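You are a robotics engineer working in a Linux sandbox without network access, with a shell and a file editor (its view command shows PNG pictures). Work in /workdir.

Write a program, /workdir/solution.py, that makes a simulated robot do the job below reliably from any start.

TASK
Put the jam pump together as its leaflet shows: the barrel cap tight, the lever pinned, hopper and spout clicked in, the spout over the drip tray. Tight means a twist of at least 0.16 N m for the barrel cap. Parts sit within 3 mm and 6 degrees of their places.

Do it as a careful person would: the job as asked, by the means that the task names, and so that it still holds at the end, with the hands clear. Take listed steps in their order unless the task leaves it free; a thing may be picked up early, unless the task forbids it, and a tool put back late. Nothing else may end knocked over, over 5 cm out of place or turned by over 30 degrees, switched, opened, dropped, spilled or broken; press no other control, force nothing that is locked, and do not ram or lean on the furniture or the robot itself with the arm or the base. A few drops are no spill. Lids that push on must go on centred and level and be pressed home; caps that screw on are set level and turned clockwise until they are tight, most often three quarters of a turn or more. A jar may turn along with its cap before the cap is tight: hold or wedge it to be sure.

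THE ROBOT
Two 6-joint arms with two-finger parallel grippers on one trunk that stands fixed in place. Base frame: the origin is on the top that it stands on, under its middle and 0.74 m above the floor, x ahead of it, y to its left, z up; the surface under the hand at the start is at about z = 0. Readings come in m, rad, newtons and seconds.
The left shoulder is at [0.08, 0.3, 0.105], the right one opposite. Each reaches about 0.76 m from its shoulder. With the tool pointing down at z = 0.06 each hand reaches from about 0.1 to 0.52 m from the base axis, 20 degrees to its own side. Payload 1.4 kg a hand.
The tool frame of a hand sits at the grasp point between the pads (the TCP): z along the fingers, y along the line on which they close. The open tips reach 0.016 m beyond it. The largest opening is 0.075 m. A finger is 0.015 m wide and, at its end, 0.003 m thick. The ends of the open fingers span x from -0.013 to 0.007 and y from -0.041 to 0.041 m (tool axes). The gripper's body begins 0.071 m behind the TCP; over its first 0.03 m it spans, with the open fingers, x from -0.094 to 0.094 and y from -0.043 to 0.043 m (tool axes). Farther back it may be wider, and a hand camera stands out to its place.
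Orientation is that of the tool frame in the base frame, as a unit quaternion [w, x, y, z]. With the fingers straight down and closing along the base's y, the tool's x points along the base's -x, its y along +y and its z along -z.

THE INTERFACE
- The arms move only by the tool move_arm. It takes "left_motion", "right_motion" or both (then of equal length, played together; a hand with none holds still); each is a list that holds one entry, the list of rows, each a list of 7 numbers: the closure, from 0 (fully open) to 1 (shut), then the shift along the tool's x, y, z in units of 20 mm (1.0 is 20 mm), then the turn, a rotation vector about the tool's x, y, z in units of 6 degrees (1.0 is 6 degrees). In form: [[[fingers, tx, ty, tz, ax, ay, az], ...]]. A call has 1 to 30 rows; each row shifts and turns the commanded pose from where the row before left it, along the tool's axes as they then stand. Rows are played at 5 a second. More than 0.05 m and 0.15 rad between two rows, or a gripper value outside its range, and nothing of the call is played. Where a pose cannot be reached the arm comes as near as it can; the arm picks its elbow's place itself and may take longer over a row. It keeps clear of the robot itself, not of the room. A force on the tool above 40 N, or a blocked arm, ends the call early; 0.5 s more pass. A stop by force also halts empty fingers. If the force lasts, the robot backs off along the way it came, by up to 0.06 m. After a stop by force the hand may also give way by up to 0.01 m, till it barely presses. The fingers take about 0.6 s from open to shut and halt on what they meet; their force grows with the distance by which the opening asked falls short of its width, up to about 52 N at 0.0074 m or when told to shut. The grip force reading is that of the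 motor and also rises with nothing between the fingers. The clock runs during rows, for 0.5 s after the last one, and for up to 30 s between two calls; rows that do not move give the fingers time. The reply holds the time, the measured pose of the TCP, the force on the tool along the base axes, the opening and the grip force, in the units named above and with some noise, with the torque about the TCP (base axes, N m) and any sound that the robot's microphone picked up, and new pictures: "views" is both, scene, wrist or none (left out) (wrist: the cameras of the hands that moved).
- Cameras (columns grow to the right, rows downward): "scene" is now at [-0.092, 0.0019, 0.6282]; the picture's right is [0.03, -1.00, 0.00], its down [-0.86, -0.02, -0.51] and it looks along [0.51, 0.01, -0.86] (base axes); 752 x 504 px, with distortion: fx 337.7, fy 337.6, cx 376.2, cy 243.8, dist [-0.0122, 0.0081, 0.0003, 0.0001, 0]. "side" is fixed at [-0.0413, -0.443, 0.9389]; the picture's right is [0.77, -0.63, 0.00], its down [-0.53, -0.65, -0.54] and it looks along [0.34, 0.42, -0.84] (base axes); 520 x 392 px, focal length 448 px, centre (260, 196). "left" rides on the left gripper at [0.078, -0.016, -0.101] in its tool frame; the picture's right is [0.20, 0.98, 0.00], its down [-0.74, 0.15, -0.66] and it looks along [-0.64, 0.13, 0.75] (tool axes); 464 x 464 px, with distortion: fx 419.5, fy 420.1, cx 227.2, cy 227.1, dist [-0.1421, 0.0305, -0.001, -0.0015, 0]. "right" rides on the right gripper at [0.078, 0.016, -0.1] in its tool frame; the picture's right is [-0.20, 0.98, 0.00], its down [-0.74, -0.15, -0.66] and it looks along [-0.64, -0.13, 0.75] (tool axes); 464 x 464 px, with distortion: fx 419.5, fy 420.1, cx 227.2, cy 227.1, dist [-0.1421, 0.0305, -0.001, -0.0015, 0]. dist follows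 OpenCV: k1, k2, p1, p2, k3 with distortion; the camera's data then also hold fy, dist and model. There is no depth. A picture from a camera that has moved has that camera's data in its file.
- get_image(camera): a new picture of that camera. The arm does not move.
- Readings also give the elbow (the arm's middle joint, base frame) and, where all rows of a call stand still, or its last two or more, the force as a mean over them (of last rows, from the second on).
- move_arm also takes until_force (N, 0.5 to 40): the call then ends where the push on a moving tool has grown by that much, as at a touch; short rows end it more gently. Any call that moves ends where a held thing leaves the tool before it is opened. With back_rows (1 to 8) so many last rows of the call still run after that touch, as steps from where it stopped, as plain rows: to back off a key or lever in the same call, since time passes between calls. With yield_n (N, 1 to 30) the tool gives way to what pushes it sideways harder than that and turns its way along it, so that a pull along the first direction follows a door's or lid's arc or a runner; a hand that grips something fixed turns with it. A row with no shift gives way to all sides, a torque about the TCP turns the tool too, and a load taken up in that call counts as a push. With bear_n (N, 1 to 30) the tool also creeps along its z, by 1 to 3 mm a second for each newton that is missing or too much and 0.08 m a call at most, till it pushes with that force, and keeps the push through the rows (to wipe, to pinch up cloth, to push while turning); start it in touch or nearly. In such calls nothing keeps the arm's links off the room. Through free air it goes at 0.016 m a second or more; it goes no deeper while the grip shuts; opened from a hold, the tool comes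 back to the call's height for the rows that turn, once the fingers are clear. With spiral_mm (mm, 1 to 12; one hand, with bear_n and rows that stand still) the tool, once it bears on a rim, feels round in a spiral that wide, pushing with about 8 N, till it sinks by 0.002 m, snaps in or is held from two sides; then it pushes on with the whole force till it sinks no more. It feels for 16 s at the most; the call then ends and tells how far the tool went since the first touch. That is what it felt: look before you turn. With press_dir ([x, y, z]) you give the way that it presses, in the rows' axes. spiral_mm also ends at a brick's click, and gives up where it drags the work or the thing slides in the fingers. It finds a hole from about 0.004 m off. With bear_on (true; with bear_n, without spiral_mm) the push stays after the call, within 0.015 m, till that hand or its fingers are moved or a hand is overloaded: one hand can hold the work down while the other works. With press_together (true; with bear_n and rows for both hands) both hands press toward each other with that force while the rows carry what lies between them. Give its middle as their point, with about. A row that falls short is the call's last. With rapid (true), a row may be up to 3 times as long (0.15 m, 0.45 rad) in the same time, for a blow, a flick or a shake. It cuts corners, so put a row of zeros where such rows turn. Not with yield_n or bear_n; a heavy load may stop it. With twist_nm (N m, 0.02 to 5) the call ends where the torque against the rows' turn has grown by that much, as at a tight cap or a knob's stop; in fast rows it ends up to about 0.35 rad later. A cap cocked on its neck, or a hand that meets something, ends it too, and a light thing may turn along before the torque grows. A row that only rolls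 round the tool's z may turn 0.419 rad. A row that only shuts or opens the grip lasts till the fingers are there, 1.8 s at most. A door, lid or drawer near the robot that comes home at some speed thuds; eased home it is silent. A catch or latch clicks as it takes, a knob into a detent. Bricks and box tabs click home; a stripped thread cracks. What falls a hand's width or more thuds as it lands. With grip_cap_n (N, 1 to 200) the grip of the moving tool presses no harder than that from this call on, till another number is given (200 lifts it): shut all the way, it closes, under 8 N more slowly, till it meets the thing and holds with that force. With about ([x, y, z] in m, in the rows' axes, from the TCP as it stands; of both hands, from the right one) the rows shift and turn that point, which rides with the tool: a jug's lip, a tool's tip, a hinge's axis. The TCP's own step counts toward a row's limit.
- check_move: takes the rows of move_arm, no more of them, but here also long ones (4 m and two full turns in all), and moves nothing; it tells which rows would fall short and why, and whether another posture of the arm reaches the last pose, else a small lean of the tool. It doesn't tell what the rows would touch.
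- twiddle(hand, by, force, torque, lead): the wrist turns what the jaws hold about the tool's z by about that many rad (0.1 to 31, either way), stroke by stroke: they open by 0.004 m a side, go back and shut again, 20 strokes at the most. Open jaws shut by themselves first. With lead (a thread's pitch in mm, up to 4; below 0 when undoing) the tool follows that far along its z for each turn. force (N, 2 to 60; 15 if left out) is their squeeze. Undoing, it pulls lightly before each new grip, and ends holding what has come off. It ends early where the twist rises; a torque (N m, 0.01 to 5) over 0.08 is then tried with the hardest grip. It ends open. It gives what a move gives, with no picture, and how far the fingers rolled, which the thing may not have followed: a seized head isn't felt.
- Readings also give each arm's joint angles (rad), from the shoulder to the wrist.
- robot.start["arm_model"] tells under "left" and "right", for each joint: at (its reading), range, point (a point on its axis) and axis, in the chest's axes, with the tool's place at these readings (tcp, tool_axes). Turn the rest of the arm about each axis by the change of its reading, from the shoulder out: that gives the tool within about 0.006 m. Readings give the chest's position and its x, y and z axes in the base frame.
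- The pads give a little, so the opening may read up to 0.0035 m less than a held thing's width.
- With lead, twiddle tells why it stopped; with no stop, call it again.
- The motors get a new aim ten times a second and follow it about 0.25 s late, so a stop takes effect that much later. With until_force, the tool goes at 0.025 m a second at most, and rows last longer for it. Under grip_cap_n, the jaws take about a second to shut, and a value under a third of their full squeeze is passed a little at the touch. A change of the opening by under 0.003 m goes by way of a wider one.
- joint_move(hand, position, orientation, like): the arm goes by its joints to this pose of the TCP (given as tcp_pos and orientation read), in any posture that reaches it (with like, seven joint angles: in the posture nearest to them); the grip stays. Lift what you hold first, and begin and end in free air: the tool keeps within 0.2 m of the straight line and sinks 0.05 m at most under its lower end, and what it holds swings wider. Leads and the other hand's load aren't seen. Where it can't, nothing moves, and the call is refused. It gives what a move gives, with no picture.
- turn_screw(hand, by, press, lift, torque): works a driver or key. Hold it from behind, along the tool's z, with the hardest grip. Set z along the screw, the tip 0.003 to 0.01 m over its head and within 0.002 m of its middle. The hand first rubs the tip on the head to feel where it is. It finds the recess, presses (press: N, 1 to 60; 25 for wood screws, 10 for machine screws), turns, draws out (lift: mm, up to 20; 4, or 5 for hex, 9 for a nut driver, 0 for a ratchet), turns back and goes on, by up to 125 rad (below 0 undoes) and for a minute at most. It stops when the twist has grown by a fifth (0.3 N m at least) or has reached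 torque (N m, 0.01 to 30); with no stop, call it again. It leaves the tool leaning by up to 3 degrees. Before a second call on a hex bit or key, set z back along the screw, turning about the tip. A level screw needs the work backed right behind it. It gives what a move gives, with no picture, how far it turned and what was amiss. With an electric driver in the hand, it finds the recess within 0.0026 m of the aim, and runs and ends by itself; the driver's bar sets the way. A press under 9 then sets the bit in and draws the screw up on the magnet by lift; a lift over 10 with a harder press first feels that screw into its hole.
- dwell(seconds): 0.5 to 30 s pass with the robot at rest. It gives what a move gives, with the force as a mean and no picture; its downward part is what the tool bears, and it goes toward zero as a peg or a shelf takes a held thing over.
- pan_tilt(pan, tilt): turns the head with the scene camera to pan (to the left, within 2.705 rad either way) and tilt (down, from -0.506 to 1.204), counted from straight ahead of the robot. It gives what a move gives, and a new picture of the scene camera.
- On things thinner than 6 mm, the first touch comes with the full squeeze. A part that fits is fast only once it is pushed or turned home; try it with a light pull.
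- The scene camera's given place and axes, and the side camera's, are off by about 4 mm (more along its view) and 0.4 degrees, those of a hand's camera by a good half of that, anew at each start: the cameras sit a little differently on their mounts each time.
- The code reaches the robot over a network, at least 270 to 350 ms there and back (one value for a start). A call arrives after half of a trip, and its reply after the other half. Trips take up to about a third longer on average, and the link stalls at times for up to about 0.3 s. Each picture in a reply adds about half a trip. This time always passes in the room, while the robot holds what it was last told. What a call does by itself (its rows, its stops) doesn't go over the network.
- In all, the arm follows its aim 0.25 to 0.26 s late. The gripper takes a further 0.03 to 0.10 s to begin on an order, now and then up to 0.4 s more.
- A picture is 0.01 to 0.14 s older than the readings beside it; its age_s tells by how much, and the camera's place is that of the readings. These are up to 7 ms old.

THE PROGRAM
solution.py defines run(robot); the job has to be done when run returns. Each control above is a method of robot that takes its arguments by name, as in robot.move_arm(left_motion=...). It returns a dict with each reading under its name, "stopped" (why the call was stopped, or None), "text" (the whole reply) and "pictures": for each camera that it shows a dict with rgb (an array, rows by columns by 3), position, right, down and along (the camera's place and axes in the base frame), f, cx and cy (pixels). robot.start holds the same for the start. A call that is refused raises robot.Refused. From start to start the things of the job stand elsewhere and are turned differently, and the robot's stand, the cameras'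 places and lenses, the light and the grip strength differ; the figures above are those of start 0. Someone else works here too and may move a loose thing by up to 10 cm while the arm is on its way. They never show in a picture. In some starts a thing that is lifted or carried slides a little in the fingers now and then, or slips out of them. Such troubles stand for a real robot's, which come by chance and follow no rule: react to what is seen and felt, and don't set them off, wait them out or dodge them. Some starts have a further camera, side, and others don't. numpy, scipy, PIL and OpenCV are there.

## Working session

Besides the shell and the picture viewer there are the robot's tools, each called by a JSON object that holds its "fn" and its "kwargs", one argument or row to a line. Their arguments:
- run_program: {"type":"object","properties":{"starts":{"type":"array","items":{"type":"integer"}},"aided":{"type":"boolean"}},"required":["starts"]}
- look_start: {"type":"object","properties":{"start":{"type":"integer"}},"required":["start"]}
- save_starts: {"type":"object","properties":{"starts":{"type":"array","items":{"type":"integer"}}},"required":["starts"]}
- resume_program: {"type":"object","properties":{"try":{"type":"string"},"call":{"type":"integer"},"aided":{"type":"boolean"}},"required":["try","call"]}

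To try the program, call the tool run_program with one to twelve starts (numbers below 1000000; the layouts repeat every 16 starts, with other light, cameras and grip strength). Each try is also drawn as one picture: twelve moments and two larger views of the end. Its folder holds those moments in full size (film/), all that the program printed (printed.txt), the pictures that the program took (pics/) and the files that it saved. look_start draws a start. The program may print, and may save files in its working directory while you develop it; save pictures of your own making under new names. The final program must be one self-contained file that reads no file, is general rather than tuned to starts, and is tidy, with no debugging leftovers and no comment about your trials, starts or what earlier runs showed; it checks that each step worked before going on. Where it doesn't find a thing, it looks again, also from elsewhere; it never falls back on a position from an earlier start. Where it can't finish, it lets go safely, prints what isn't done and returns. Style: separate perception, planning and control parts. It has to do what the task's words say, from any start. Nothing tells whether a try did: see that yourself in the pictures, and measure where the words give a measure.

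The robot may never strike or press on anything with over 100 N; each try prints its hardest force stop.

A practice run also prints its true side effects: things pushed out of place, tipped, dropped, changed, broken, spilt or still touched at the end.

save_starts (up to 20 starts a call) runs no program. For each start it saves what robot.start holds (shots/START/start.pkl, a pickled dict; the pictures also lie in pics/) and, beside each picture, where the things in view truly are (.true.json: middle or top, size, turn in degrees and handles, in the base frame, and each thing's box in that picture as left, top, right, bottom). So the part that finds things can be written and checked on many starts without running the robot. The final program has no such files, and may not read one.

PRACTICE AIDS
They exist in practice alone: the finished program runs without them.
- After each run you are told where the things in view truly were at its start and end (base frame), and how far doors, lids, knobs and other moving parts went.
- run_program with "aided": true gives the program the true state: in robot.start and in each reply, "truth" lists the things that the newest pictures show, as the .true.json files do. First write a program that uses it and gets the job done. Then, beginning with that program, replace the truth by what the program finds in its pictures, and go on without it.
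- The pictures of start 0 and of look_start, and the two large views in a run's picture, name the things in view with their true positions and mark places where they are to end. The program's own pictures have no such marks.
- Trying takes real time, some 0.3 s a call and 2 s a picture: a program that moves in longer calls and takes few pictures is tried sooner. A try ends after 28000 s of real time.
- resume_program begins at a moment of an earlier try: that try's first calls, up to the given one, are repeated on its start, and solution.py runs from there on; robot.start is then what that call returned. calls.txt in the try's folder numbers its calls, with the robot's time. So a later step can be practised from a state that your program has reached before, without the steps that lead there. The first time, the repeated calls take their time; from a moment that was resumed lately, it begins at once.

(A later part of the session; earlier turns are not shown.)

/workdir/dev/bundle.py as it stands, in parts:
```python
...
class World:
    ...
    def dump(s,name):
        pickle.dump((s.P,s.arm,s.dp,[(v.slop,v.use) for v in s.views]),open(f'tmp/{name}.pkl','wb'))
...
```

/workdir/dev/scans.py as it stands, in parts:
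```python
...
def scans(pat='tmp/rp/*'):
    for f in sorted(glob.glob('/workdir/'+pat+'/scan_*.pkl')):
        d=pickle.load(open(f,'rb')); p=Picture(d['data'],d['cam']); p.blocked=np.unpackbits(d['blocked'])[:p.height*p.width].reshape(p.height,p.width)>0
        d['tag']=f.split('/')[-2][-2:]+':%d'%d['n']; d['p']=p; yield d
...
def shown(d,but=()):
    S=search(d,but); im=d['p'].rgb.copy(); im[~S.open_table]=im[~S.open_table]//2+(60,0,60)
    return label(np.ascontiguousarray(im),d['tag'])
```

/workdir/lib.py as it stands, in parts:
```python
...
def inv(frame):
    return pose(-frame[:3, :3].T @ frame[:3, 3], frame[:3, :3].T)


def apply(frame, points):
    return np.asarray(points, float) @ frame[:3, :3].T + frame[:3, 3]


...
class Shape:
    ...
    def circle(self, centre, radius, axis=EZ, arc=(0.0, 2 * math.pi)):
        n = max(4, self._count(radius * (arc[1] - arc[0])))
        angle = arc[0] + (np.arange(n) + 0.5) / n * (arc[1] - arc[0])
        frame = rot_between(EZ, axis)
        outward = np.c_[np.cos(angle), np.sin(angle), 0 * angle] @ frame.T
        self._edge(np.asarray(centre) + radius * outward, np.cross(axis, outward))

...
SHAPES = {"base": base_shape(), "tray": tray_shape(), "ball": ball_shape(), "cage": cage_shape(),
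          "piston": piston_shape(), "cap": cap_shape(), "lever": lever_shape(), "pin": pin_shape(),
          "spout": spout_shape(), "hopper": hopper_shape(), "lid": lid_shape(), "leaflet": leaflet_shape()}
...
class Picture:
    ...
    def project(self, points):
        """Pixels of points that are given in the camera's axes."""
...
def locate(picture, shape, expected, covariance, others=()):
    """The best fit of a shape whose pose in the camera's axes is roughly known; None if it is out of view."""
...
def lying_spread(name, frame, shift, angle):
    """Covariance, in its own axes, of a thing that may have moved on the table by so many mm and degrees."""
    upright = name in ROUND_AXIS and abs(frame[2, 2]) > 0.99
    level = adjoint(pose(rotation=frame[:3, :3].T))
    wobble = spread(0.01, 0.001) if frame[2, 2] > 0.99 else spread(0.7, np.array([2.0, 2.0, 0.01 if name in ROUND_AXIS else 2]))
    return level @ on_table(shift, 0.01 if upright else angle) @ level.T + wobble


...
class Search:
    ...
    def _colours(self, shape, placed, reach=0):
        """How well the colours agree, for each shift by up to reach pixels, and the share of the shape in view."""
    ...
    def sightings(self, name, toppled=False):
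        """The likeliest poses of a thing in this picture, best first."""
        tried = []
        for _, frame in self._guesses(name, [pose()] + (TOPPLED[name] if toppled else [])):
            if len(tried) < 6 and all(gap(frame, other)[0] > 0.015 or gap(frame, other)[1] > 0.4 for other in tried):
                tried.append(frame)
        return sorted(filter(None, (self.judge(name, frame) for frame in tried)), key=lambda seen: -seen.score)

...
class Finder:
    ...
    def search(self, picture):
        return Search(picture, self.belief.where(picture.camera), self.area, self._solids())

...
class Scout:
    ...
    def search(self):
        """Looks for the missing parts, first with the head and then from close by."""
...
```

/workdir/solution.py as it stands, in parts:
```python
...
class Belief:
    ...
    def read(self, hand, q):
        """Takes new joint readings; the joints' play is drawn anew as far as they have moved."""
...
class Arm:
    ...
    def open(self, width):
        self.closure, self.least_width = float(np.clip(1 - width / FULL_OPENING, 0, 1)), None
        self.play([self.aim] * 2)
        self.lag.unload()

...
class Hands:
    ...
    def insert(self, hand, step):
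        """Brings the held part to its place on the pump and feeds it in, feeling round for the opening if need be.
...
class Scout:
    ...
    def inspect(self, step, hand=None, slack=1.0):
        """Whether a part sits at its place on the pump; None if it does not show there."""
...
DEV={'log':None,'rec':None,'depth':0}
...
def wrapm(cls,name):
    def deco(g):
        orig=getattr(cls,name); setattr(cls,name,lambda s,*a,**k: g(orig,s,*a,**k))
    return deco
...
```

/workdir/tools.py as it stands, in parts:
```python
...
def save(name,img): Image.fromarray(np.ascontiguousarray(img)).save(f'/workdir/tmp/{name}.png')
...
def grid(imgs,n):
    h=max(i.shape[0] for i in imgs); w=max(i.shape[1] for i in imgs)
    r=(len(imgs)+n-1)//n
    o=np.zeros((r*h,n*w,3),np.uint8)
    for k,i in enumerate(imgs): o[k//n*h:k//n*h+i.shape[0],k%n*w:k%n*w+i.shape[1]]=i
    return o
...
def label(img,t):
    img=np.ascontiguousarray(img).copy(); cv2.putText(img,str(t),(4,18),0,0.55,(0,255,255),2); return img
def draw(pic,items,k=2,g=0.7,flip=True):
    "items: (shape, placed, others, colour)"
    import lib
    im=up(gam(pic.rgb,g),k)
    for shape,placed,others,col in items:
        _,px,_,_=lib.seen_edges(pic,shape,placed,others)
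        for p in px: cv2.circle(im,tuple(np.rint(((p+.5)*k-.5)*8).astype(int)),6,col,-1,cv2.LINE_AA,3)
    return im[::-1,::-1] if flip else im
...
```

```bash
cd /workdir; cat > dev/snap.py <<'E'
"replays a run through its own solution.py and dumps the belief before each wrist picture is used (snaps.pkl)"
import sys,os,pickle,importlib.util; sys.path.insert(0,'/workdir')
from dev.rec import read
run=sys.argv[1]; R=read(run)
os.makedirs('/workdir/tmp/rp/'+run,exist_ok=True); os.chdir('/workdir/tmp/rp/'+run)
spec=importlib.util.spec_from_file_location('sol','/workdir/runs/%s/solution.py'%run); S=importlib.util.module_from_spec(spec); sys.modules['sol']=S; spec.loader.exec_module(S)
out=open('/workdir/runs/%s/snaps.pkl'%run,'wb')
@S.wrapm(S.Arm,'look')
def _(o,s):
    p=o(s); import inspect
    pickle.dump((S.DEV['rec'].n,s.hand,[f.function for f in inspect.stack(0)[2:9] if f.function not in('_','<lambda>')],vars(s.belief)),out); out.flush(); return p
class Fake:
    class Refused(Exception): pass
    def __init__(s): s.start=R[0][3]; s.i=0
    def __getattr__(s,k):
        def f(**a):
            s.i+=1
            if s.i>=len(R): raise S.Halt
            n,kk,aa,r=R[s.i]
            if kk!=k or a.keys()!=aa.keys(): print('diverged',s.i); raise S.Halt
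            return r
        return f
F=Fake(); S.run(F); print(run,F.i,len(R))
os.system('rm -rf /workdir/tmp/rp/'+run)
E
cat dev/cfg.txt; df -h /workdir | tail -1; (for s in 48 49 52 53; do OMP_NUM_THREADS=1 python dev/snap.py 019_start$s | tail -1; done > tmp/s1.txt 2>&1 &) ; (for s in 55 57 59 62; do OMP_NUM_THREADS=1 python dev/snap.py 019_start$s | tail -1; done > tmp/s2.txt 2>&1 &) ; awk '/STEP spout/,/END/' runs/019_start48/log.txt | grep -v "route\|misses\|bear\|settle" | grep -v "fit . \(tray\|ball\|cage\|piston\|cap\|lever\|pin\|leaflet\|hopper\|lid\|base\)" | cut -c1-230 | sed -n 1,100p
```

```text
dict()
/dev/vda        252G  5.1G   77G   7% /
 456 STEP spout
 457   MOVE spout 0.63 right ('64/45/9', array([-5.1, -1.4, 35.3])) (array([359.6,  18.2]), -25)  0.3s
 461      fit r spout OK  sup 0.75 n 132 sur 0.7 d [ 0.4  0.7 -0.6] [-0.   0.   1.4] vs truth [ 0.   0.3 -0.5]
 464      fit r spout OK  sup 0.68 n 198 sur 3.3 d [ 0.6 -1.5  0.3] [ 0.   0.1 -1. ] vs truth [ 0.6  0.6 -0.4]
 469     shut w 20.8 F 52.0 True
 470 TROUBLE the spout slipped out of the right hand
 470   LOSE spout {'name': 'filling spout', 'centre': [0.104, 0.19, 0.01], 'size': [0.022, 0.073, 0.041], 'yaw': -47.0, 'tilt': 83, 'foot_top_z': [-0.011, 0.03]}
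 472    TEXT stopped in row 1 (right hand): the held thing left the tool; the commanded pose is now the measured one
 472 TROUBLE the right arm was stopped: stopped in row 1 (right hand): the held thing left the tool; the commanded pose is now the measured one
 476    sight spout 1.28 no  far err 598 tilt 90/90 yaw -113
 476   scan scene camera missing ['spout'] 1.6s
 477    sight spout 1.07 no  far err 2 tilt 90/90 yaw 89
 477   scan scene camera missing ['spout'] 1.5s
 478   scan scene camera missing ['spout'] 0.3s
 478   focus [290.3 753.5   7.7]
 480    sight spout 0.60 no  close err 487 tilt 90/90 yaw 126
 480   scan left camera missing ['spout'] 2.5s
 480   focus [105.9 186.2   7.4]
 484    sight spout 0.72 no  close err 5 tilt 89/90 yaw 90
 484   scan right camera missing ['spout'] 1.4s
 484   focus [105.9 186.2   7.4]
 486    sight spout 0.84 no  close err 198 tilt 92/90 yaw -95
 486   scan right camera missing ['spout'] 1.4s
 486   focus [284.9 268.2   7.2]
 490   scan left camera missing ['spout'] 1.8s
 490   focus [468.6 508.7   7.7]
 492   scan left camera missing ['spout'] 0.6s
 492   focus [ 20.4 183.6   8. ]
 495   scan right camera missing ['spout'] 1.2s
 495   focus [105.9 186.2   7.4]
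 497    sight spout 0.83 no  close err 2 tilt 90/90 yaw 90
 497   scan right camera missing ['spout'] 2.3s
 497   focus [290.3 753.5   7.7]
 500   scan left camera missing ['spout'] 2.2s
 500   focus [270.4 133.6   8. ]
 504   scan right camera missing ['spout'] 1.2s
 504   focus [170.4 408.6   8. ]
 508   scan left camera missing ['spout'] 0.9s
 511      fit l spout OK  sup 0.62 n 102 sur 2.4 d [1.6 5.9 2. ] [-3.8 -1.2 -3.8] vs truth [ 215.9 -182.    74.5]
 511      fit l spout OK  sup 0.61 n 103 sur 1.0 d [0.6 0.3 1.9] [-0.3 -0.9  0.1] vs truth [ 216.1 -181.8   75.1]
 516      fit r spout BAD sup 0.03 n 34 sur 2.1 d [ 1.8 -0.4  1. ] [ 0.1  2.  -0.1] vs truth [ 216.1 -181.8   75.1]
 519      fit r spout BAD sup 0.29 n 124 sur 0.4 d [-0.3  0.2  0.1] [ 0.6  0.1 -0.5] vs truth [ 216.1 -181.8   75. ]
 519   INSPECT spout False [1.8 6.  5.9] TRUE off [-214.7  190.3  -73.4] tilt 90 yaw 0
 519   MOVE spout 1.35 left ('-14/28/-3', array([-2.9,  0.8, 36.5])) False  0.1s
 523      fit l spout BAD sup 0.21 n 131 sur 0.3 d [ 0.3 -0.2 -0.3] [ 0.1 -0.4 -0.2] vs truth [ 216.1 -181.8   75. ]
 523 TROUBLE the spout is not where it was
 523   LOSE spout {'name': 'filling spout', 'centre': [0.105, 0.185, 0.008], 'size': [0.022, 0.073, 0.041], 'yaw': -85.0, 'tilt': 90, 'foot_top_z': [-0.008, 0.023]}
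 526    sight spout 1.25 no  far err 595 tilt 89/90 yaw -114
 526   scan scene camera missing ['spout'] 1.5s
 527    sight spout 1.07 no  far err 2 tilt 90/90 yaw 89
 527   scan scene camera missing ['spout'] 1.4s
 528   scan scene camera missing ['spout'] 0.2s
 528   focus [289.4 751.    7.8]
 531    sight spout 0.73 no  close err 561 tilt 0/90 yaw 100
 531   scan left camera missing ['spout'] 1.6s
 531   focus [267.2 697.6  19.4]
 533    sight spout 0.75 no  close err 412 tilt 91/90 yaw -176
 533   scan left camera missing ['spout'] 1.4s
 533   focus [105.8 186.4   7.6]
 537    sight spout 0.90 no  close err 3 tilt 89/90 yaw 88
 537   scan right camera missing ['spout'] 2.1s
 537   focus [267.7 563.7   7.2]
 540   scan left camera missing ['spout'] 2.3s
 540   focus [102.  184.7   8.2]
 543    sight spout 0.84 no  close err 189 tilt 91/90 yaw -105
 543   scan right camera missing ['spout'] 2.0s
 543   focus [273.1 271.4   6.6]
 547    sight spout 0.66 no  close err 4 tilt 90/90 yaw 90
 547   scan left camera missing ['spout'] 1.5s
 547   focus [495.4  58.6   8. ]
 550   scan left camera missing ['spout'] 0.6s
 550   focus [245.4 -66.4   8. ]
 553   scan right camera missing ['spout'] 0.4s
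 553   focus [ 320.4 -141.4    8. ]
 556   scan right camera missing ['spout'] 0.6s
 556   focus [370.4 133.6   8. ]
 560   scan right camera missing ['spout'] 0.7s
 564      fit r spout BAD sup 0.27 n 81 sur 2.0 d [-1.2  0.6 -0.5] [-1.4 -2.2  7.9] vs truth [ 214.6 -190.5   74.4]
 568      fit r spout OK  sup 0.52 n 123 sur 3.5 d [ 0.5 -5.4 -0.7] [ 8.7  6.8 -7.3] vs truth [ 217.7 -195.9   76.3]
 568      fit r spout OK  sup 0.52 n 130 sur 0.9 d [-0.1  0.1  0.5] [ 1.4  0.3 -0.6] vs truth [ 217.6 -196.1   76.7]
 572      fit l spout BAD sup 0.26 n 176 sur 2.3 d [-1.   2.4  1. ] [-0.1 -0.3 -0.2] vs truth [ 217.6 -196.2   76.7]
 572      fit l spout BAD sup 0.38 n 144 sur 3.7 d [-0.8  0.5 -6.7] [-0.5 -2.9 -1.5] vs truth [ 217.6 -196.2   76.7]
 572   INSPECT spout False [-0.6  5.2 14.6] TRUE off [-214.7  190.3  -73.4] tilt 90 yaw 0
 572   MOVE spout 0.97 left ('-18/30/-2', array([-4.7,  1.3, 35.8])) False  0.2s
 575      fit l spout BAD sup 0.17 n 112 sur 3.4 d [ 0.9  3.8 -4.2] [-1.2 -1.  -2.4] vs truth [ 217.6 -196.2   76.7]
 575 TROUBLE the spout is not where it was
 575   LOSE spout {'name': 'filling spout', 'centre': [0.105, 0.185, 0.008], 'size': [0.022, 0.073, 0.041], 'yaw': -85.0, 'tilt': 90, 'foot_top_z': [-0.008, 0.023]}
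 578    sight spout 1.28 no  far err 596 tilt 89/90 yaw -113
 578   scan scene camera missing ['spout'] 1.8s
 579    sight spout 1.08 no  far err 2 tilt 90/90 yaw 89
 579   scan scene camera missing ['spout'] 1.5s
 580   scan scene camera missing ['spout'] 0.3s
 580   focus [289.7 751.8   7.8]
 582    sight spout 0.76 no  close err 471 tilt 89/90 yaw -2
 582   scan left camera missing ['spout'] 2.4s
 582   focus [266.5 700.7  19.4]
 584   scan left camera missing ['spout'] 1.5s
 584   focus [106.  186.3   7.6]
 588   scan left camera missing ['spout'] 0.2s
 588   focus [192.3 648.1   8. ]
```

```bash
cd /workdir; cat dev/scans.py; sed -n '/^def spout/,/^def /p' src/22_parts.py; grep -n "TOPPLED" -A14 src/22_parts.py | head -40
```

```text
import sys,glob; sys.path.insert(0,'/workdir')
from dev.data import *
def scans(pat='tmp/rp/*'):
    for f in sorted(glob.glob('/workdir/'+pat+'/scan_*.pkl')):
        d=pickle.load(open(f,'rb')); p=Picture(d['data'],d['cam']); p.blocked=np.unpackbits(d['blocked'])[:p.height*p.width].reshape(p.height,p.width)>0
        d['tag']=f.split('/')[-2][-2:]+':%d'%d['n']; d['p']=p; yield d
def solids(d,but=()):
    return [(STAND,pose())]+[(SHAPES[n],F) for n,F in d['things'].items() if n not in but]+[(SURROUNDINGS,d['things']['leaflet'])]
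def search(d,but=()): return Search(d['p'],d['camera'],d['area'],solids(d,but))
def shown(d,but=()):
    S=search(d,but); im=d['p'].rgb.copy(); im[~S.open_table]=im[~S.open_table]//2+(60,0,60)
    return label(np.ascontiguousarray(im),d['tag'])
def spout_shape():
    """Its origin is under the stem; the tube points along -x."""
    s = Shape(1.5, "grey")
    s.drum(0, 0, 11.1, 13.5, 38.8, rims=[(9.65, 39.6), (11.1, 13.5)])
    s.drum(0, 0, 7.05, 0, 13.5, rims=[(7.05, 1.5)])
    root, bend, tip = (-11, 0, 30.5), (-35, 0, 31.2), (-59.7, 0, 35)
    s.rod(root, bend, 3.7)
    s.limb(bend, tip, 3.55, 2.75)
    s.cylinder(bend, tip, 2.75)
    s.circle(tip, 2.75, unit(np.subtract(tip, bend)))
    return s


def hopper_shape():
172:TOPPLED = {"cage": [(0, 116)], "piston": [(0, 97)], "cap": [(0, 180), (0, 90)], "lever": [(90, 0)],
173-           "pin": [(90, 0)], "spout": [(90, -7.7), (-90, -7.7)], "hopper": [(0, 71), (0, 180)], "lid": [(0, 180), (0, 149)]}
174:TOPPLED = {name: [lying(name, *angles) for angles in TOPPLED.get(name, ())] for name in SHAPES}
175-ROUND_AXIS = {"ball": EZ, "cage": EZ, "piston": EZ, "cap": EZ, "hopper": EZ, "lid": EZ}
```

```bash
cd /workdir; cat > tmp/v.py <<'E'
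from dev.scans import *
ims=[]
for d in scans('runs/019_start48'):
    if d['n'] not in (477,484,486,497,537,547): continue
    S=search(d); t=d['truth']['spout']; p=d['p']
    seen=S.sightings('spout',True); tr=[s for s in seen if np.linalg.norm(s.middle-t['centre'])<0.015]
    c=p.project(apply(inv(d['camera']),t['centre'])).astype(int)
    H=40 if 'scene' in d['cam'] else 80
    c=np.clip(c,H,(p.width-H,p.height-H))
    def crop(im): return cv2.resize(np.ascontiguousarray(im[c[1]-H:c[1]+H,c[0]-H:c[0]+H]),(240,240),interpolation=cv2.INTER_CUBIC)
    a=draw(p,[(SHAPES['spout'],inv(d['camera'])@s.frame,(),(0,255,0)) for s in tr[:1]],k=1,flip=False)
    b=p.rgb.copy(); b[S.picture.blocked]=b[S.picture.blocked]//2+(60,0,60)
    for s in tr[:1]:
        pl=S.back@s.frame; f=locate(S.picture,SHAPES['spout'],pl,lying_spread('spout',s.frame,3,6)); print(d['n'],'score %.2f sup %.2f n %d'%(s.score,f.support,f.count),S._colours(SHAPES['spout'],f.placed),'dist %.2f'%np.linalg.norm(pl[:3,3]))
    ims+= [label(crop(b),d['n']),crop(a)]
save('a',grid(ims,4))
E
python tmp/v.py 2>&1 | tail; python -c "import sys; sys.path.insert(0,'/workdir'); exec(open('/workdir/tmp/v.py').read())"
```

```text
477 score 1.07 sup 0.78 n 128 (array([[0.6]]), np.float64(0.5357142857142857)) dist 0.68
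484 score 0.27 sup 0.49 n 104 (array([[0.2]]), np.float64(0.36171151301279225)) dist 0.30
497 score 0.78 sup 0.60 n 134 (array([[0.4]]), np.float64(0.5607166556071665)) dist 0.40
537 score 0.81 sup 0.69 n 135 (array([[0.4]]), np.float64(0.5646794150731158)) dist 0.27
477 score 1.07 sup 0.78 n 128 (array([[0.6]]), np.float64(0.5357142857142857)) dist 0.68
484 score 0.27 sup 0.49 n 104 (array([[0.2]]), np.float64(0.36171151301279225)) dist 0.30
497 score 0.78 sup 0.60 n 134 (array([[0.4]]), np.float64(0.5607166556071665)) dist 0.40
537 score 0.81 sup 0.69 n 135 (array([[0.4]]), np.float64(0.5646794150731158)) dist 0.27
```

View /workdir/tmp/a.png

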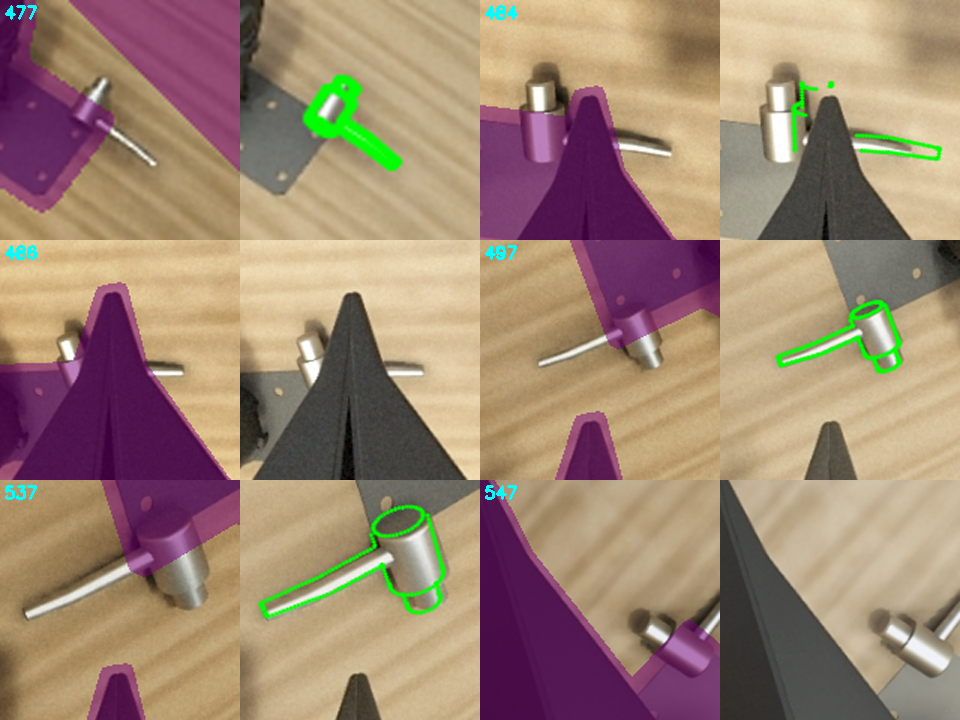

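```bash
cd /workdir; cat tmp/s1.txt tmp/s2.txt; grep -n "tray" runs/019_start59/log.txt | cut -c1-200 | sed -n 1,40p; echo; awk '/STEP hopper/,/STEP lid/' runs/019_start62/log.txt | grep -v "route\|bear\|settle" | grep -v "fit . \(tray\|ball\|cage\|piston\|cap\|lever\|pin\|leaflet\|spout\|lid\|base\)" | cut -c1-200 | sed -n 1,60p
```

```text
019_start55 662 663
12:   8    sight tray 1.19 no  far err 831 tilt 0/0 yaw -10
23:   8   scan scene camera missing ['tray', 'ball'] 14.3s
26:   9    sight tray 1.12 no  far err 397 tilt 0/0 yaw 179
27:   9   scan scene camera missing ['tray', 'ball'] 1.2s
30:  10   scan scene camera missing ['tray', 'ball'] 0.3s
71:  48   scan left camera missing ['tray', 'ball'] 1.1s
77:  51    sight tray 0.98 no  close err 404 tilt 0/0 yaw 171
78:  51   scan right camera missing ['tray', 'ball'] 1.0s
87:  55   scan left camera missing ['tray', 'ball'] 0.5s
94:  60   scan right camera missing ['tray', 'ball'] 0.4s
101:  64   scan left camera missing ['tray'] 0.6s
107:  67   scan right camera missing ['tray'] 0.2s
112:  69   scan right camera missing ['tray'] 0.5s
120:  74    sight tray 0.88 no  close err 429 tilt 0/0 yaw -130
121:  74   scan left camera missing ['tray'] 0.5s
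127:  77    sight tray 1.02 no  close err 398 tilt 0/0 yaw 171
128:  77   scan left camera missing ['tray'] 0.9s
133:  80   scan right camera missing ['tray'] 0.1s
138:  83   scan left camera missing ['tray'] 0.4s
143:  87   scan right camera missing ['tray'] 0.7s
148:  91   scan right camera missing ['tray'] 0.3s
153:  94   scan left camera missing ['tray'] 0.5s
154:  94 CHECKPOINT tray cpu 39
167:  94 STEP tray
187:  97    sight tray 1.16 no  far err 403 tilt 0/0 yaw -6
188:  97   scan scene camera missing ['tray'] 1.7s
198:  98    sight tray 1.13 no  far err 405 tilt 0/0 yaw -13
199:  98   scan scene camera missing ['tray'] 1.7s
209:  99   scan scene camera missing ['tray'] 0.3s
213: 102    sight tray 0.96 no  close err 710 tilt 0/0 yaw 172
214: 102   scan left camera missing ['tray'] 1.4s
218: 105    sight tray 0.92 no  close err 846 tilt 0/0 yaw 171
219: 105   scan left camera missing ['tray'] 1.4s
223: 108    sight tray 1.09 no  close err 708 tilt 0/0 yaw -9
224: 108   scan left camera missing ['tray'] 1.4s
229: 112   scan right camera missing ['tray'] 0.7s
234: 116   scan left camera missing ['tray'] 0.4s
238: 119    sight tray 0.79 no  close err 826 tilt 0/0 yaw -99
239: 119   scan left camera missing ['tray'] 1.7s
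244: 121   scan left camera missing ['tray'] 0.8s

 624 STEP hopper
 625    misses lid False sup 0.87 n 349 sur 0.3
 625    misses hopper False sup 0.78 n 544 sur 0.3
 625   MOVE hopper 1.59 left ('-90/30', array([  4.2,  45. , 103.4])) False  0.3s
 630      fit l hopper BAD sup 0.09 n 281 sur 0.4 d [ 0.6 -0.1  0.5] [-0. -0.  0.] vs truth [54.2 55.1 -0. ]
 630    misses hopper True sup 0.09 n 281 sur 0.4
 630 TROUBLE the hopper is not where it was
 630   LOSE hopper {'name': 'jam hopper', 'centre': [0.105, -0.079, 0.052], 'size': [0.094, 0.092, 0.104], 'yaw': 117.0, 'tilt': 0, 'foot_top_z': [0.0, 0.104]}
 631    misses lid False sup 0.89 n 281 sur 0.7
 633    misses lid False sup 0.87 n 349 sur 0.1
 633   scan scene camera missing ['hopper'] 0.3s
 634    misses lid False sup 0.86 n 347 sur 0.4
 634   scan scene camera missing ['hopper'] 0.2s
 635    misses lid False sup 0.86 n 346 sur 1.0
 635   scan scene camera missing ['hopper'] 0.3s
 635   focus [151.4 -21.3   8. ]
 638   scan left camera missing ['hopper'] 0.2s
 638   focus [101.4 -46.3   8. ]
 642   scan right camera missing ['hopper'] 0.2s
 642   focus [101.4   3.7   8. ]
 645   scan left camera missing ['hopper'] 0.2s
 645   focus [226.4 153.7   8. ]
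 647   scan left camera missing ['hopper'] 0.1s
 647   focus [ 301.4 -146.3    8. ]
 650   scan right camera missing ['hopper'] 0.2s
 650   focus [26.4 53.7  8. ]
 653   scan left camera missing ['hopper'] 0.2s
 653   focus [   1.4 -171.3    8. ]
 658   scan left camera missing ['hopper'] 0.2s
 658   focus [301.4 153.7   8. ]
 661   scan left camera missing ['hopper'] 0.1s
 661   focus [ 276.4 -221.3    8. ]
 666   scan right camera missing ['hopper'] 0.1s
 666   focus [226.4 128.7   8. ]
 670   scan left camera missing ['hopper'] 0.2s
 672      fit l hopper BAD sup 0.38 n 252 sur 3.3 d [-0.9  4.2  0.7] [-6.4  9.8  0. ] vs truth [312.2 124.   78. ]
 672      fit l hopper BAD sup 0.40 n 260 sur 2.7 d [0.6 3.  2.4] [-6.6  8.1  0. ] vs truth [312.2 124.   78. ]
 674      fit l hopper BAD sup 0.53 n 221 sur 3.5 d [-3.4  0.4 -4.8] [-13.   -0.5   0. ] vs truth [312.2 124.   78. ]
 674      fit l hopper OK  sup 0.58 n 194 sur 3.5 d [-3.8 -0.6 -4.2] [-13.9   2.5   0. ] vs truth [310.4 136.   73.1]
 678      fit r hopper BAD sup 0.24 n 515 sur 1.3 d [ 0.2  1.5 -2.1] [-0.   0.3 -0. ] vs truth [310.4 136.   73.1]
 678      fit r hopper BAD sup 0.23 n 512 sur 1.0 d [ 0.   0.9 -2. ] [-0.8  0.5  0. ] vs truth [310.4 136.   73.1]
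 678   INSPECT hopper False [-3.3  4.1 14.1] TRUE off [-311.  -124.6  -78. ] tilt 0
 678   MOVE hopper 1.57 left ('-23/36/-13', array([ -4.2,  45. , 103.4])) False  0.1s
 683      fit l hopper BAD sup 0.22 n 215 sur 1.2 d [0.8 1.6 0.4] [ 0.5 -0.5  0.1] vs truth [310.4 136.   73.1]
 683    misses hopper True sup 0.22 n 215 sur 1.2
 683 TROUBLE the hopper is not where it was
 683   LOSE hopper {'name': 'jam hopper', 'centre': [0.105, -0.079, 0.052], 'size': [0.094, 0.092, 0.104], 'yaw': 117.0, 'tilt': 0, 'foot_top_z': [0.0, 0.104]}
 684    misses lid False sup 0.87 n 349 sur 0.3
 686    misses lid False sup 0.86 n 349 sur 0.5
 686    sight hopper 1.33 no  far err 1 tilt 0/0
 686   scan scene camera missing ['hopper'] 1.0s
 687    misses lid False sup 0.87 n 347 sur 0.3
 687   scan scene camera missing ['hopper'] 0.2s
 688    misses lid False sup 0.85 n 346 sur 1.0
 688    sight hopper 1.33 no  far err 1 tilt 0/0
 688   scan scene camera missing ['hopper'] 0.9s
 688   focus [104.8 -79.6  52. ]
 690    sight hopper 1.33 YES close err 1 tilt 0/0
 690      fit r hopper OK  sup 0.79 n 495 sur 0.7 d [-0.1  0.1  0.1] [ 0.1  0.1 -0. ] vs truth [ 1.7 -1.3 -0. ]
 690   scan right camera missing [] 0.8s
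```

```bash
cd /workdir; cat > tmp/v.py <<'E'
from dev.scans import *
ims=[]
for run,ns in (('62',(633,686)),('59',(8,10))):
  for d in scans('runs/019_start'+run):
    if d['n'] in ns:
        im=shown(d); t=d['truth'].get('hopper' if run=='62' else 'tray'); print(d['n'],t)
        if t: cv2.circle(im,tuple(map(int,d['p'].project(apply(inv(d['camera']),t['centre'])))),30,(0,255,0),1)
        ims.append(cv2.resize(im,None,fx=.75,fy=.75,interpolation=cv2.INTER_AREA))
save('a',grid(ims,2))
E
python -c "import sys; sys.path.insert(0,'/workdir'); exec(open('/workdir/tmp/v.py').read())"
```

```text
633 {'name': 'jam hopper', 'centre': [0.105, -0.079, 0.052], 'size': [0.094, 0.092, 0.104], 'yaw': 117.0, 'tilt': 0, 'foot_top_z': [0.0, 0.104]}
686 {'name': 'jam hopper', 'centre': [0.105, -0.079, 0.052], 'size': [0.094, 0.092, 0.104], 'yaw': 117.0, 'tilt': 0, 'foot_top_z': [0.0, 0.104]}
8 {'name': 'drip tray', 'centre': [0.155, -0.37, 0.009], 'size': [0.096, 0.052, 0.017], 'yaw': 99.0, 'tilt': 0, 'foot_top_z': [0.0, 0.017]}
10 {'name': 'drip tray', 'centre': [0.155, -0.37, 0.009], 'size': [0.096, 0.052, 0.017], 'yaw': 99.0, 'tilt': 0, 'foot_top_z': [0.0, 0.017]}
```

View /workdir/tmp/a.png

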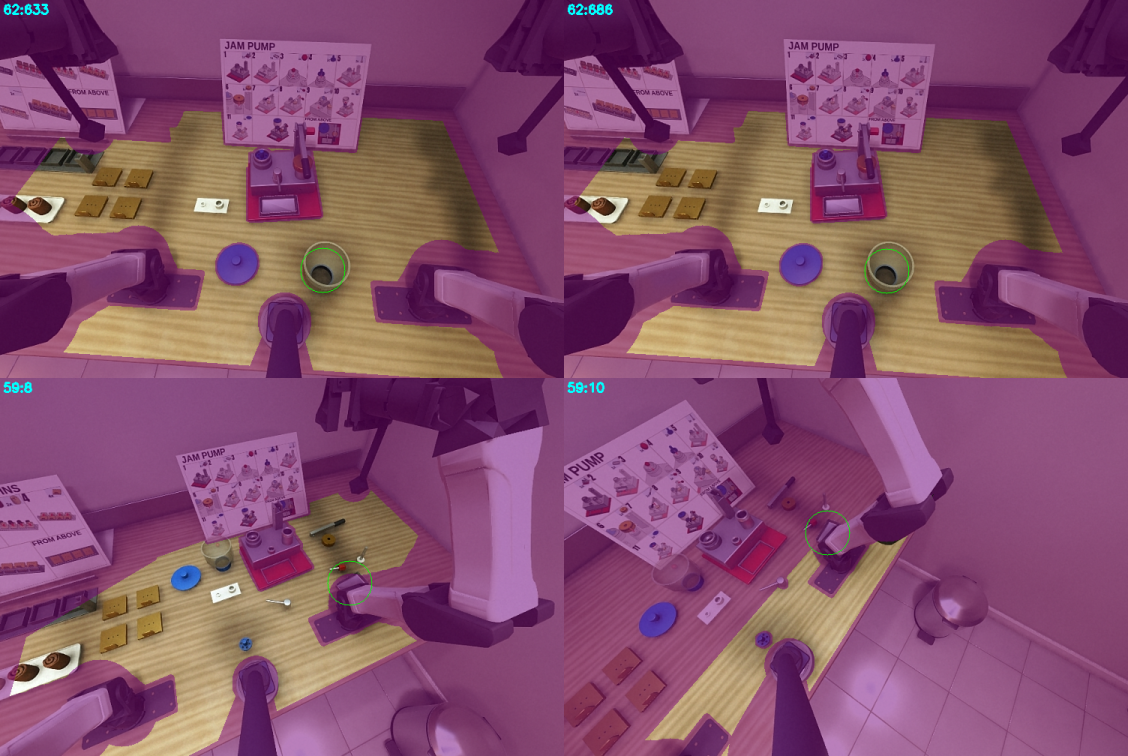

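```bash
cd /workdir; grep -n "focus\|scan \|sight tray" runs/019_start59/log.txt | cut -c1-110 | sed -n 8,100p | awk '{$1="";print}' | paste - - - | cut -c1-230; sed -n '/^def hopper_shape/,/^def lid/p' src/22_parts.py; sed -n '/^def tray_shape/,/^def ball/p' src/22_parts.py; cat src/24_body.py
```

```text
 48 focus [275. 8.5 8.2]	 51 sight tray 0.98 no close err 404 tilt 0/0 yaw 171	 51 scan right camera missing ['tray', 'ball'] 1.0s
 51 focus [ 178.8 -234.1 8. ]	 55 scan left camera missing ['tray', 'ball'] 0.5s	 55 focus [ 453.8 -334.1 8. ]
 60 scan right camera missing ['tray', 'ball'] 0.4s	 60 focus [ 503.8 -109.1 8. ]	 64 scan left camera missing ['tray'] 0.6s
 64 focus [103.8 90.9 8. ]	 67 scan right camera missing ['tray'] 0.2s	 67 focus [ 303.8 -559.1 8. ]
 69 scan right camera missing ['tray'] 0.5s	 69 focus [528.8 140.9 8. ]	 74 sight tray 0.88 no close err 429 tilt 0/0 yaw -130
 74 scan left camera missing ['tray'] 0.5s	 74 focus [320.5 26.3 8.3]	 77 sight tray 1.02 no close err 398 tilt 0/0 yaw 171
 77 scan left camera missing ['tray'] 0.9s	 77 focus [ 503.8 -559.1 8. ]	 80 scan right camera missing ['tray'] 0.1s
 80 focus [ 3.8 -134.1 8. ]	 83 scan left camera missing ['tray'] 0.4s	 83 focus [ 3.8 -459.1 8. ]
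 87 scan right camera missing ['tray'] 0.7s	 87 focus [ 553.8 -209.1 8. ]	 91 scan right camera missing ['tray'] 0.3s
 91 focus [253.8 290.9 8. ]	 94 scan left camera missing ['tray'] 0.5s	 97 sight tray 1.16 no far err 403 tilt 0/0 yaw -6
 97 scan scene camera missing ['tray'] 1.7s	 98 sight tray 1.13 no far err 405 tilt 0/0 yaw -13	 98 scan scene camera missing ['tray'] 1.7s
 99 scan scene camera missing ['tray'] 0.3s	 99 focus [249.2 443.1 8.2]	 102 sight tray 0.96 no close err 710 tilt 0/0 yaw 172
 102 scan left camera missing ['tray'] 1.4s	 102 focus [267.4 330.7 8.3]	 105 sight tray 0.92 no close err 846 tilt 0/0 yaw 171
 105 scan left camera missing ['tray'] 1.4s	 105 focus [231.1 472.3 8.3]	 108 sight tray 1.09 no close err 708 tilt 0/0 yaw -9
 108 scan left camera missing ['tray'] 1.4s	 108 focus [ 578.8 -359.1 8. ]	 112 scan right camera missing ['tray'] 0.7s
 112 focus [ -21.2 -309.1 8. ]	 116 scan left camera missing ['tray'] 0.4s	 116 focus [267.2 328.8 8.2]
 119 sight tray 0.79 no close err 826 tilt 0/0 yaw -99	 119 scan left camera missing ['tray'] 1.7s	 119 focus [553.8 -84.1 8. ]
 121 scan left camera missing ['tray'] 0.8s	 121 focus [ 153.8 -109.1 8. ]	 124 scan right camera missing ['tray'] 0.2s
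 124 focus [-21.2 140.9 8. ]	 127 scan left camera missing ['tray'] 0.4s	 127 focus [ 153.8 -384.1 8. ]
 130 scan right camera missing ['tray'] 0.2s	 152 sight tray 1.14 no far err 404 tilt 0/0 yaw 168	 152 scan scene camera missing ['tray'] 1.1s
 153 sight tray 1.16 no far err 399 tilt 0/0 yaw 173	 153 scan scene camera missing ['tray'] 1.1s	 154 scan scene camera missing ['tray'] 0.3s
 154 focus [278.8 9.6 8.2]	 157 sight tray 0.88 no close err 407 tilt 0/0 yaw -9	 157 scan left camera missing ['tray'] 1.2s
 157 focus [286.7 15.2 8.2]	 160 sight tray 0.98 no close err 399 tilt 0/0 yaw -8	 160 scan left camera missing ['tray'] 1.1s
 160 focus [ 178.8 -234.1 8. ]	 163 scan left camera missing ['tray'] 0.8s	 163 focus [ 153.8 -134.1 8. ]
 167 sight tray 0.87 no close err 399 tilt 0/0 yaw 172	 167 scan right camera missing ['tray'] 1.4s	 167 focus [ 478.8 -159.1 8. ]
 169 scan right camera missing ['tray'] 0.6s	 169 focus [ 378.8 -309.1 8. ]	 172 scan right camera missing ['tray'] 0.4s
 172 focus [ 453.8 -209.1 8. ]	 174 sight tray 0.98 no far err 345 tilt 0/0 yaw -57	 174 scan right camera missing ['tray'] 0.5s
 174 focus [232. -33.7 8.2]	 176 sight tray 0.81 no close err 399 tilt 0/0 yaw 171	 176 scan right camera missing ['tray'] 1.7s
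 176 focus [453.8 -9.1 8. ]	 180 scan left camera missing ['tray'] 0.6s	 180 focus [ 178.8 -159.1 8. ]
 184 scan right camera missing ['tray'] 0.6s	 208 sight tray 1.16 no far err 404 tilt 0/0 yaw -13	 208 scan scene camera missing ['tray'] 0.8s
 209 sight tray 1.15 no far err 405 tilt 0/0 yaw -13	 209 scan scene camera missing ['tray'] 1.0s	 210 scan scene camera missing ['tray'] 0.2s
def hopper_shape():
    s = Shape(2.0, "blue")
    s.drum(0, 0, 26.8, 0, 19.5, rims=[(26.8, 0), (26.8, 19.5), (23.1, 19.5)])
    s.opaque, s.colour = 1, None
    s.limb((0, 0, 19.5), (0, 0, 64), 27.6, 46.1)
    s.drum(0, 0, 46.1, 64, 104, rims=[(47.1, 104), (42.9, 104)])
    s.cylinder((0, 0, 19.5), (0, 0, 42), 35)
    s.cylinder((0, 0, 42), (0, 0, 64), 44)
    return s


def lid_shape():
def tray_shape():
    s = Shape(2.0, "grey")
    s.rounded_rectangle(26.2, 48.2, 6.7, 17)
    s.rounded_rectangle(25.0, 47.0, 5.5, 17)
    s.rounded_rectangle(25.4, 47.5, 6.7, 0)
    s.box(-25.2, 25.2, -47.2, 47.2, 0, 16.5)
    return s


def ball_shape():
# ======================================================================================
# The robot's body as spheres (written in mm)
# ======================================================================================

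CAMERA_MOUNT = {"left": exp6(np.array([0.0781, -0.0161, -0.1006, -0.5994, -0.4877, 1.304])),
                "right": exp6(np.array([0.0781, 0.0163, -0.0996, -0.514, -0.633, 1.6898]))}
FULL_OPENING = 0.075
FINGER_SLICES = ((16, -7.5, 6.5, 2.1), (0, -19.5, 7.4, 4.3), (-14, -30, 8, 6.3), (-32, -43, 8.5, 13.5),
                 (-52, -60, 9, 21.5), (-62, -68, 9, 25))  # z, back and front x, and thickness at the front


def _chain(link, a, b, radius, count, spreads=0):
    return [(link, *point, radius, spreads) for point in np.linspace(a, b, count)]


def _arm_spheres(hand):
    """Rows of link, centre, radius and the share of the opening by which the sphere moves along y."""
    rows = []
    for sign in (-1, 1):
        for z, back, front, thick in FINGER_SLICES:
            rows += _chain(6, (front - thick / 2, sign * thick / 2, z - (thick / 2 if z > 0 else 0)),
                           (back + thick / 4, sign * thick / 4, z - (thick / 2 if z > 0 else 0)), thick / 2, 3, sign / 2)
        rows += _chain(6, (-10, sign * 22, -66), (-60, sign * 22, -66), 9, 3, sign / 2)
    fingers = len(rows)
    for y in (-33, 0, 33):
        rows += _chain(6, (-8, y, -80), (-78, y, -80), 15, 4)
    rows += _chain(6, (-44, 0, -105), (-44, 0, -180), 32, 4) + _chain(6, (-84, 0, -100), (-84, 0, -100), 19, 1)
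    rows += _chain(6, (0, 0, -118), (60, 12 * SIDE[hand], -120), 11, 4)
    rows += _chain(6, (84, 16 * SIDE[hand], -107), (84, 16 * SIDE[hand], -107), 19, 1)
    hand_end = len(rows)
    for angle in np.arange(6) * math.pi / 3:
        rows += _chain(3, (-78, 18 * math.cos(angle), 74 + 18 * math.sin(angle)), (0, 0, 0), 15, 1)
    rows += _chain(3, (-50, 0, 74), (-40, 0, 30), 36, 2) + _chain(3, (0, 0, 0), (0, 0, 0), 38, 1)
    rows += _chain(2, (-60, 0, 210), (-60, 0, 100), 33, 4)
    forearm_end = len(rows)
    rows += _chain(2, (-55, 0, 55), (0, 0, 0), 48, 3) + _chain(1, (0, 0, 215), (0, 0, 45), 37, 6)
    rows += _chain(0, (20, 0, 105), (10, 0, 70), 46, 2) + _chain(0, (0, 0, 30), (0, 0, 30), 46, 1)
    rows = np.array(rows)
    return rows[:, 0].astype(int), rows[:, 1:4] * MM, rows[:, 4] * MM, rows[:, 5], (fingers, hand_end, forearm_end)


ARM_SPHERES = {hand: _arm_spheres(hand) for hand in HANDS}
FINGERS_END, HAND_END, FOREARM_END = ARM_SPHERES["left"][4]
SPHERE_RADII = ARM_SPHERES["left"][2]
OUTER_SPHERES = np.r_[0:FINGERS_END:7, FINGERS_END:HAND_END]


def arm_spheres(hand, frames, opening):
    """Centres (..., spheres, 3) for link frames (..., 7, 4, 4)."""
    links, centres, _, spreads, _ = ARM_SPHERES[hand]
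    centres = centres + np.outer(spreads * opening, EY)
    out = np.empty(frames.shape[:-3] + centres.shape)
    for link in np.unique(links):
        frame = frames[..., link, :, :]
        out[..., links == link, :] = centres[links == link] @ frame[..., :3, :3].swapaxes(-1, -2) + frame[..., None, :3, 3]
    return out


def gripper_shape(opening):
    """A hand as solids in its tool frame."""
    s = Shape()
    heights = (16, 8, 0, -8, -16, -27, -39, -50, -61)
    z, *profile = np.transpose(FINGER_SLICES[::-1])
    for sign in (-1, 1):
        for high, low in zip(heights, heights[1:]):
            back, front, thick = (np.interp(low, z, column) for column in profile)
            s.box(back, front, *sorted(sign * (opening / 2 / MM + np.array([0, thick]))), low, high)
    s.box(-70, 9, -opening / 2 / MM - 30, opening / 2 / MM + 30, -75, -58)
    s.box(-92, 6, -47, 47, -95, -66)
    s.cylinder((-44, 0, -90), (-44, 0, -195), 32)
    s.box(-103, 70, -22, 22, -131, -95)
    s.box(65, 103, -35, 35, -126, -88)
    return s


def stand_shape():
    """The head's mast and the plates that the arms stand on."""
    s = Shape()
    s.cylinder((0, 0, 0), (0, 0, 75), 47)
    s.cylinder((0, 0, 60), (-140, 0, 560), 24)
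    s.cylinder((-130, 0, 540), (-130, 0, 700), 75)
    for y in (-300, 300):
        s.box(22, 100, y - 102, y + 102, 0, 8)
    return s


STAND = stand_shape()
```

```bash
cd /workdir; grep -n "sight tray.*YES" runs/019_start59/log.txt; cat > tmp/v.py <<'E'
from dev.scans import *
ims=[]
for d in scans('runs/019_start59'):
    t=d['truth'].get('tray'); p=d['p']
    if 'scene' in d['cam'] or d['n']>320 or not t: continue
    l=apply(inv(d['camera']),t['centre']); c=p.project(l)
    if l[2]>0 and (c>20).all() and (c<444).all():
        im=shown(d); cv2.circle(im,tuple(map(int,c)),30,(0,255,0),1)
        ims.append(cv2.resize(im,None,fx=.6,fy=.6,interpolation=cv2.INTER_AREA))
save('a',grid(ims[:8],4))
E
python -c "import sys; sys.path.insert(0,'/workdir'); exec(open('/workdir/tmp/v.py').read())"; cat tmp/s1.txt tmp/s2.txt
```

```text
622: 292    sight tray 1.37 YES close err 4 tilt 0/0 yaw -180
019_start55 662 663
```

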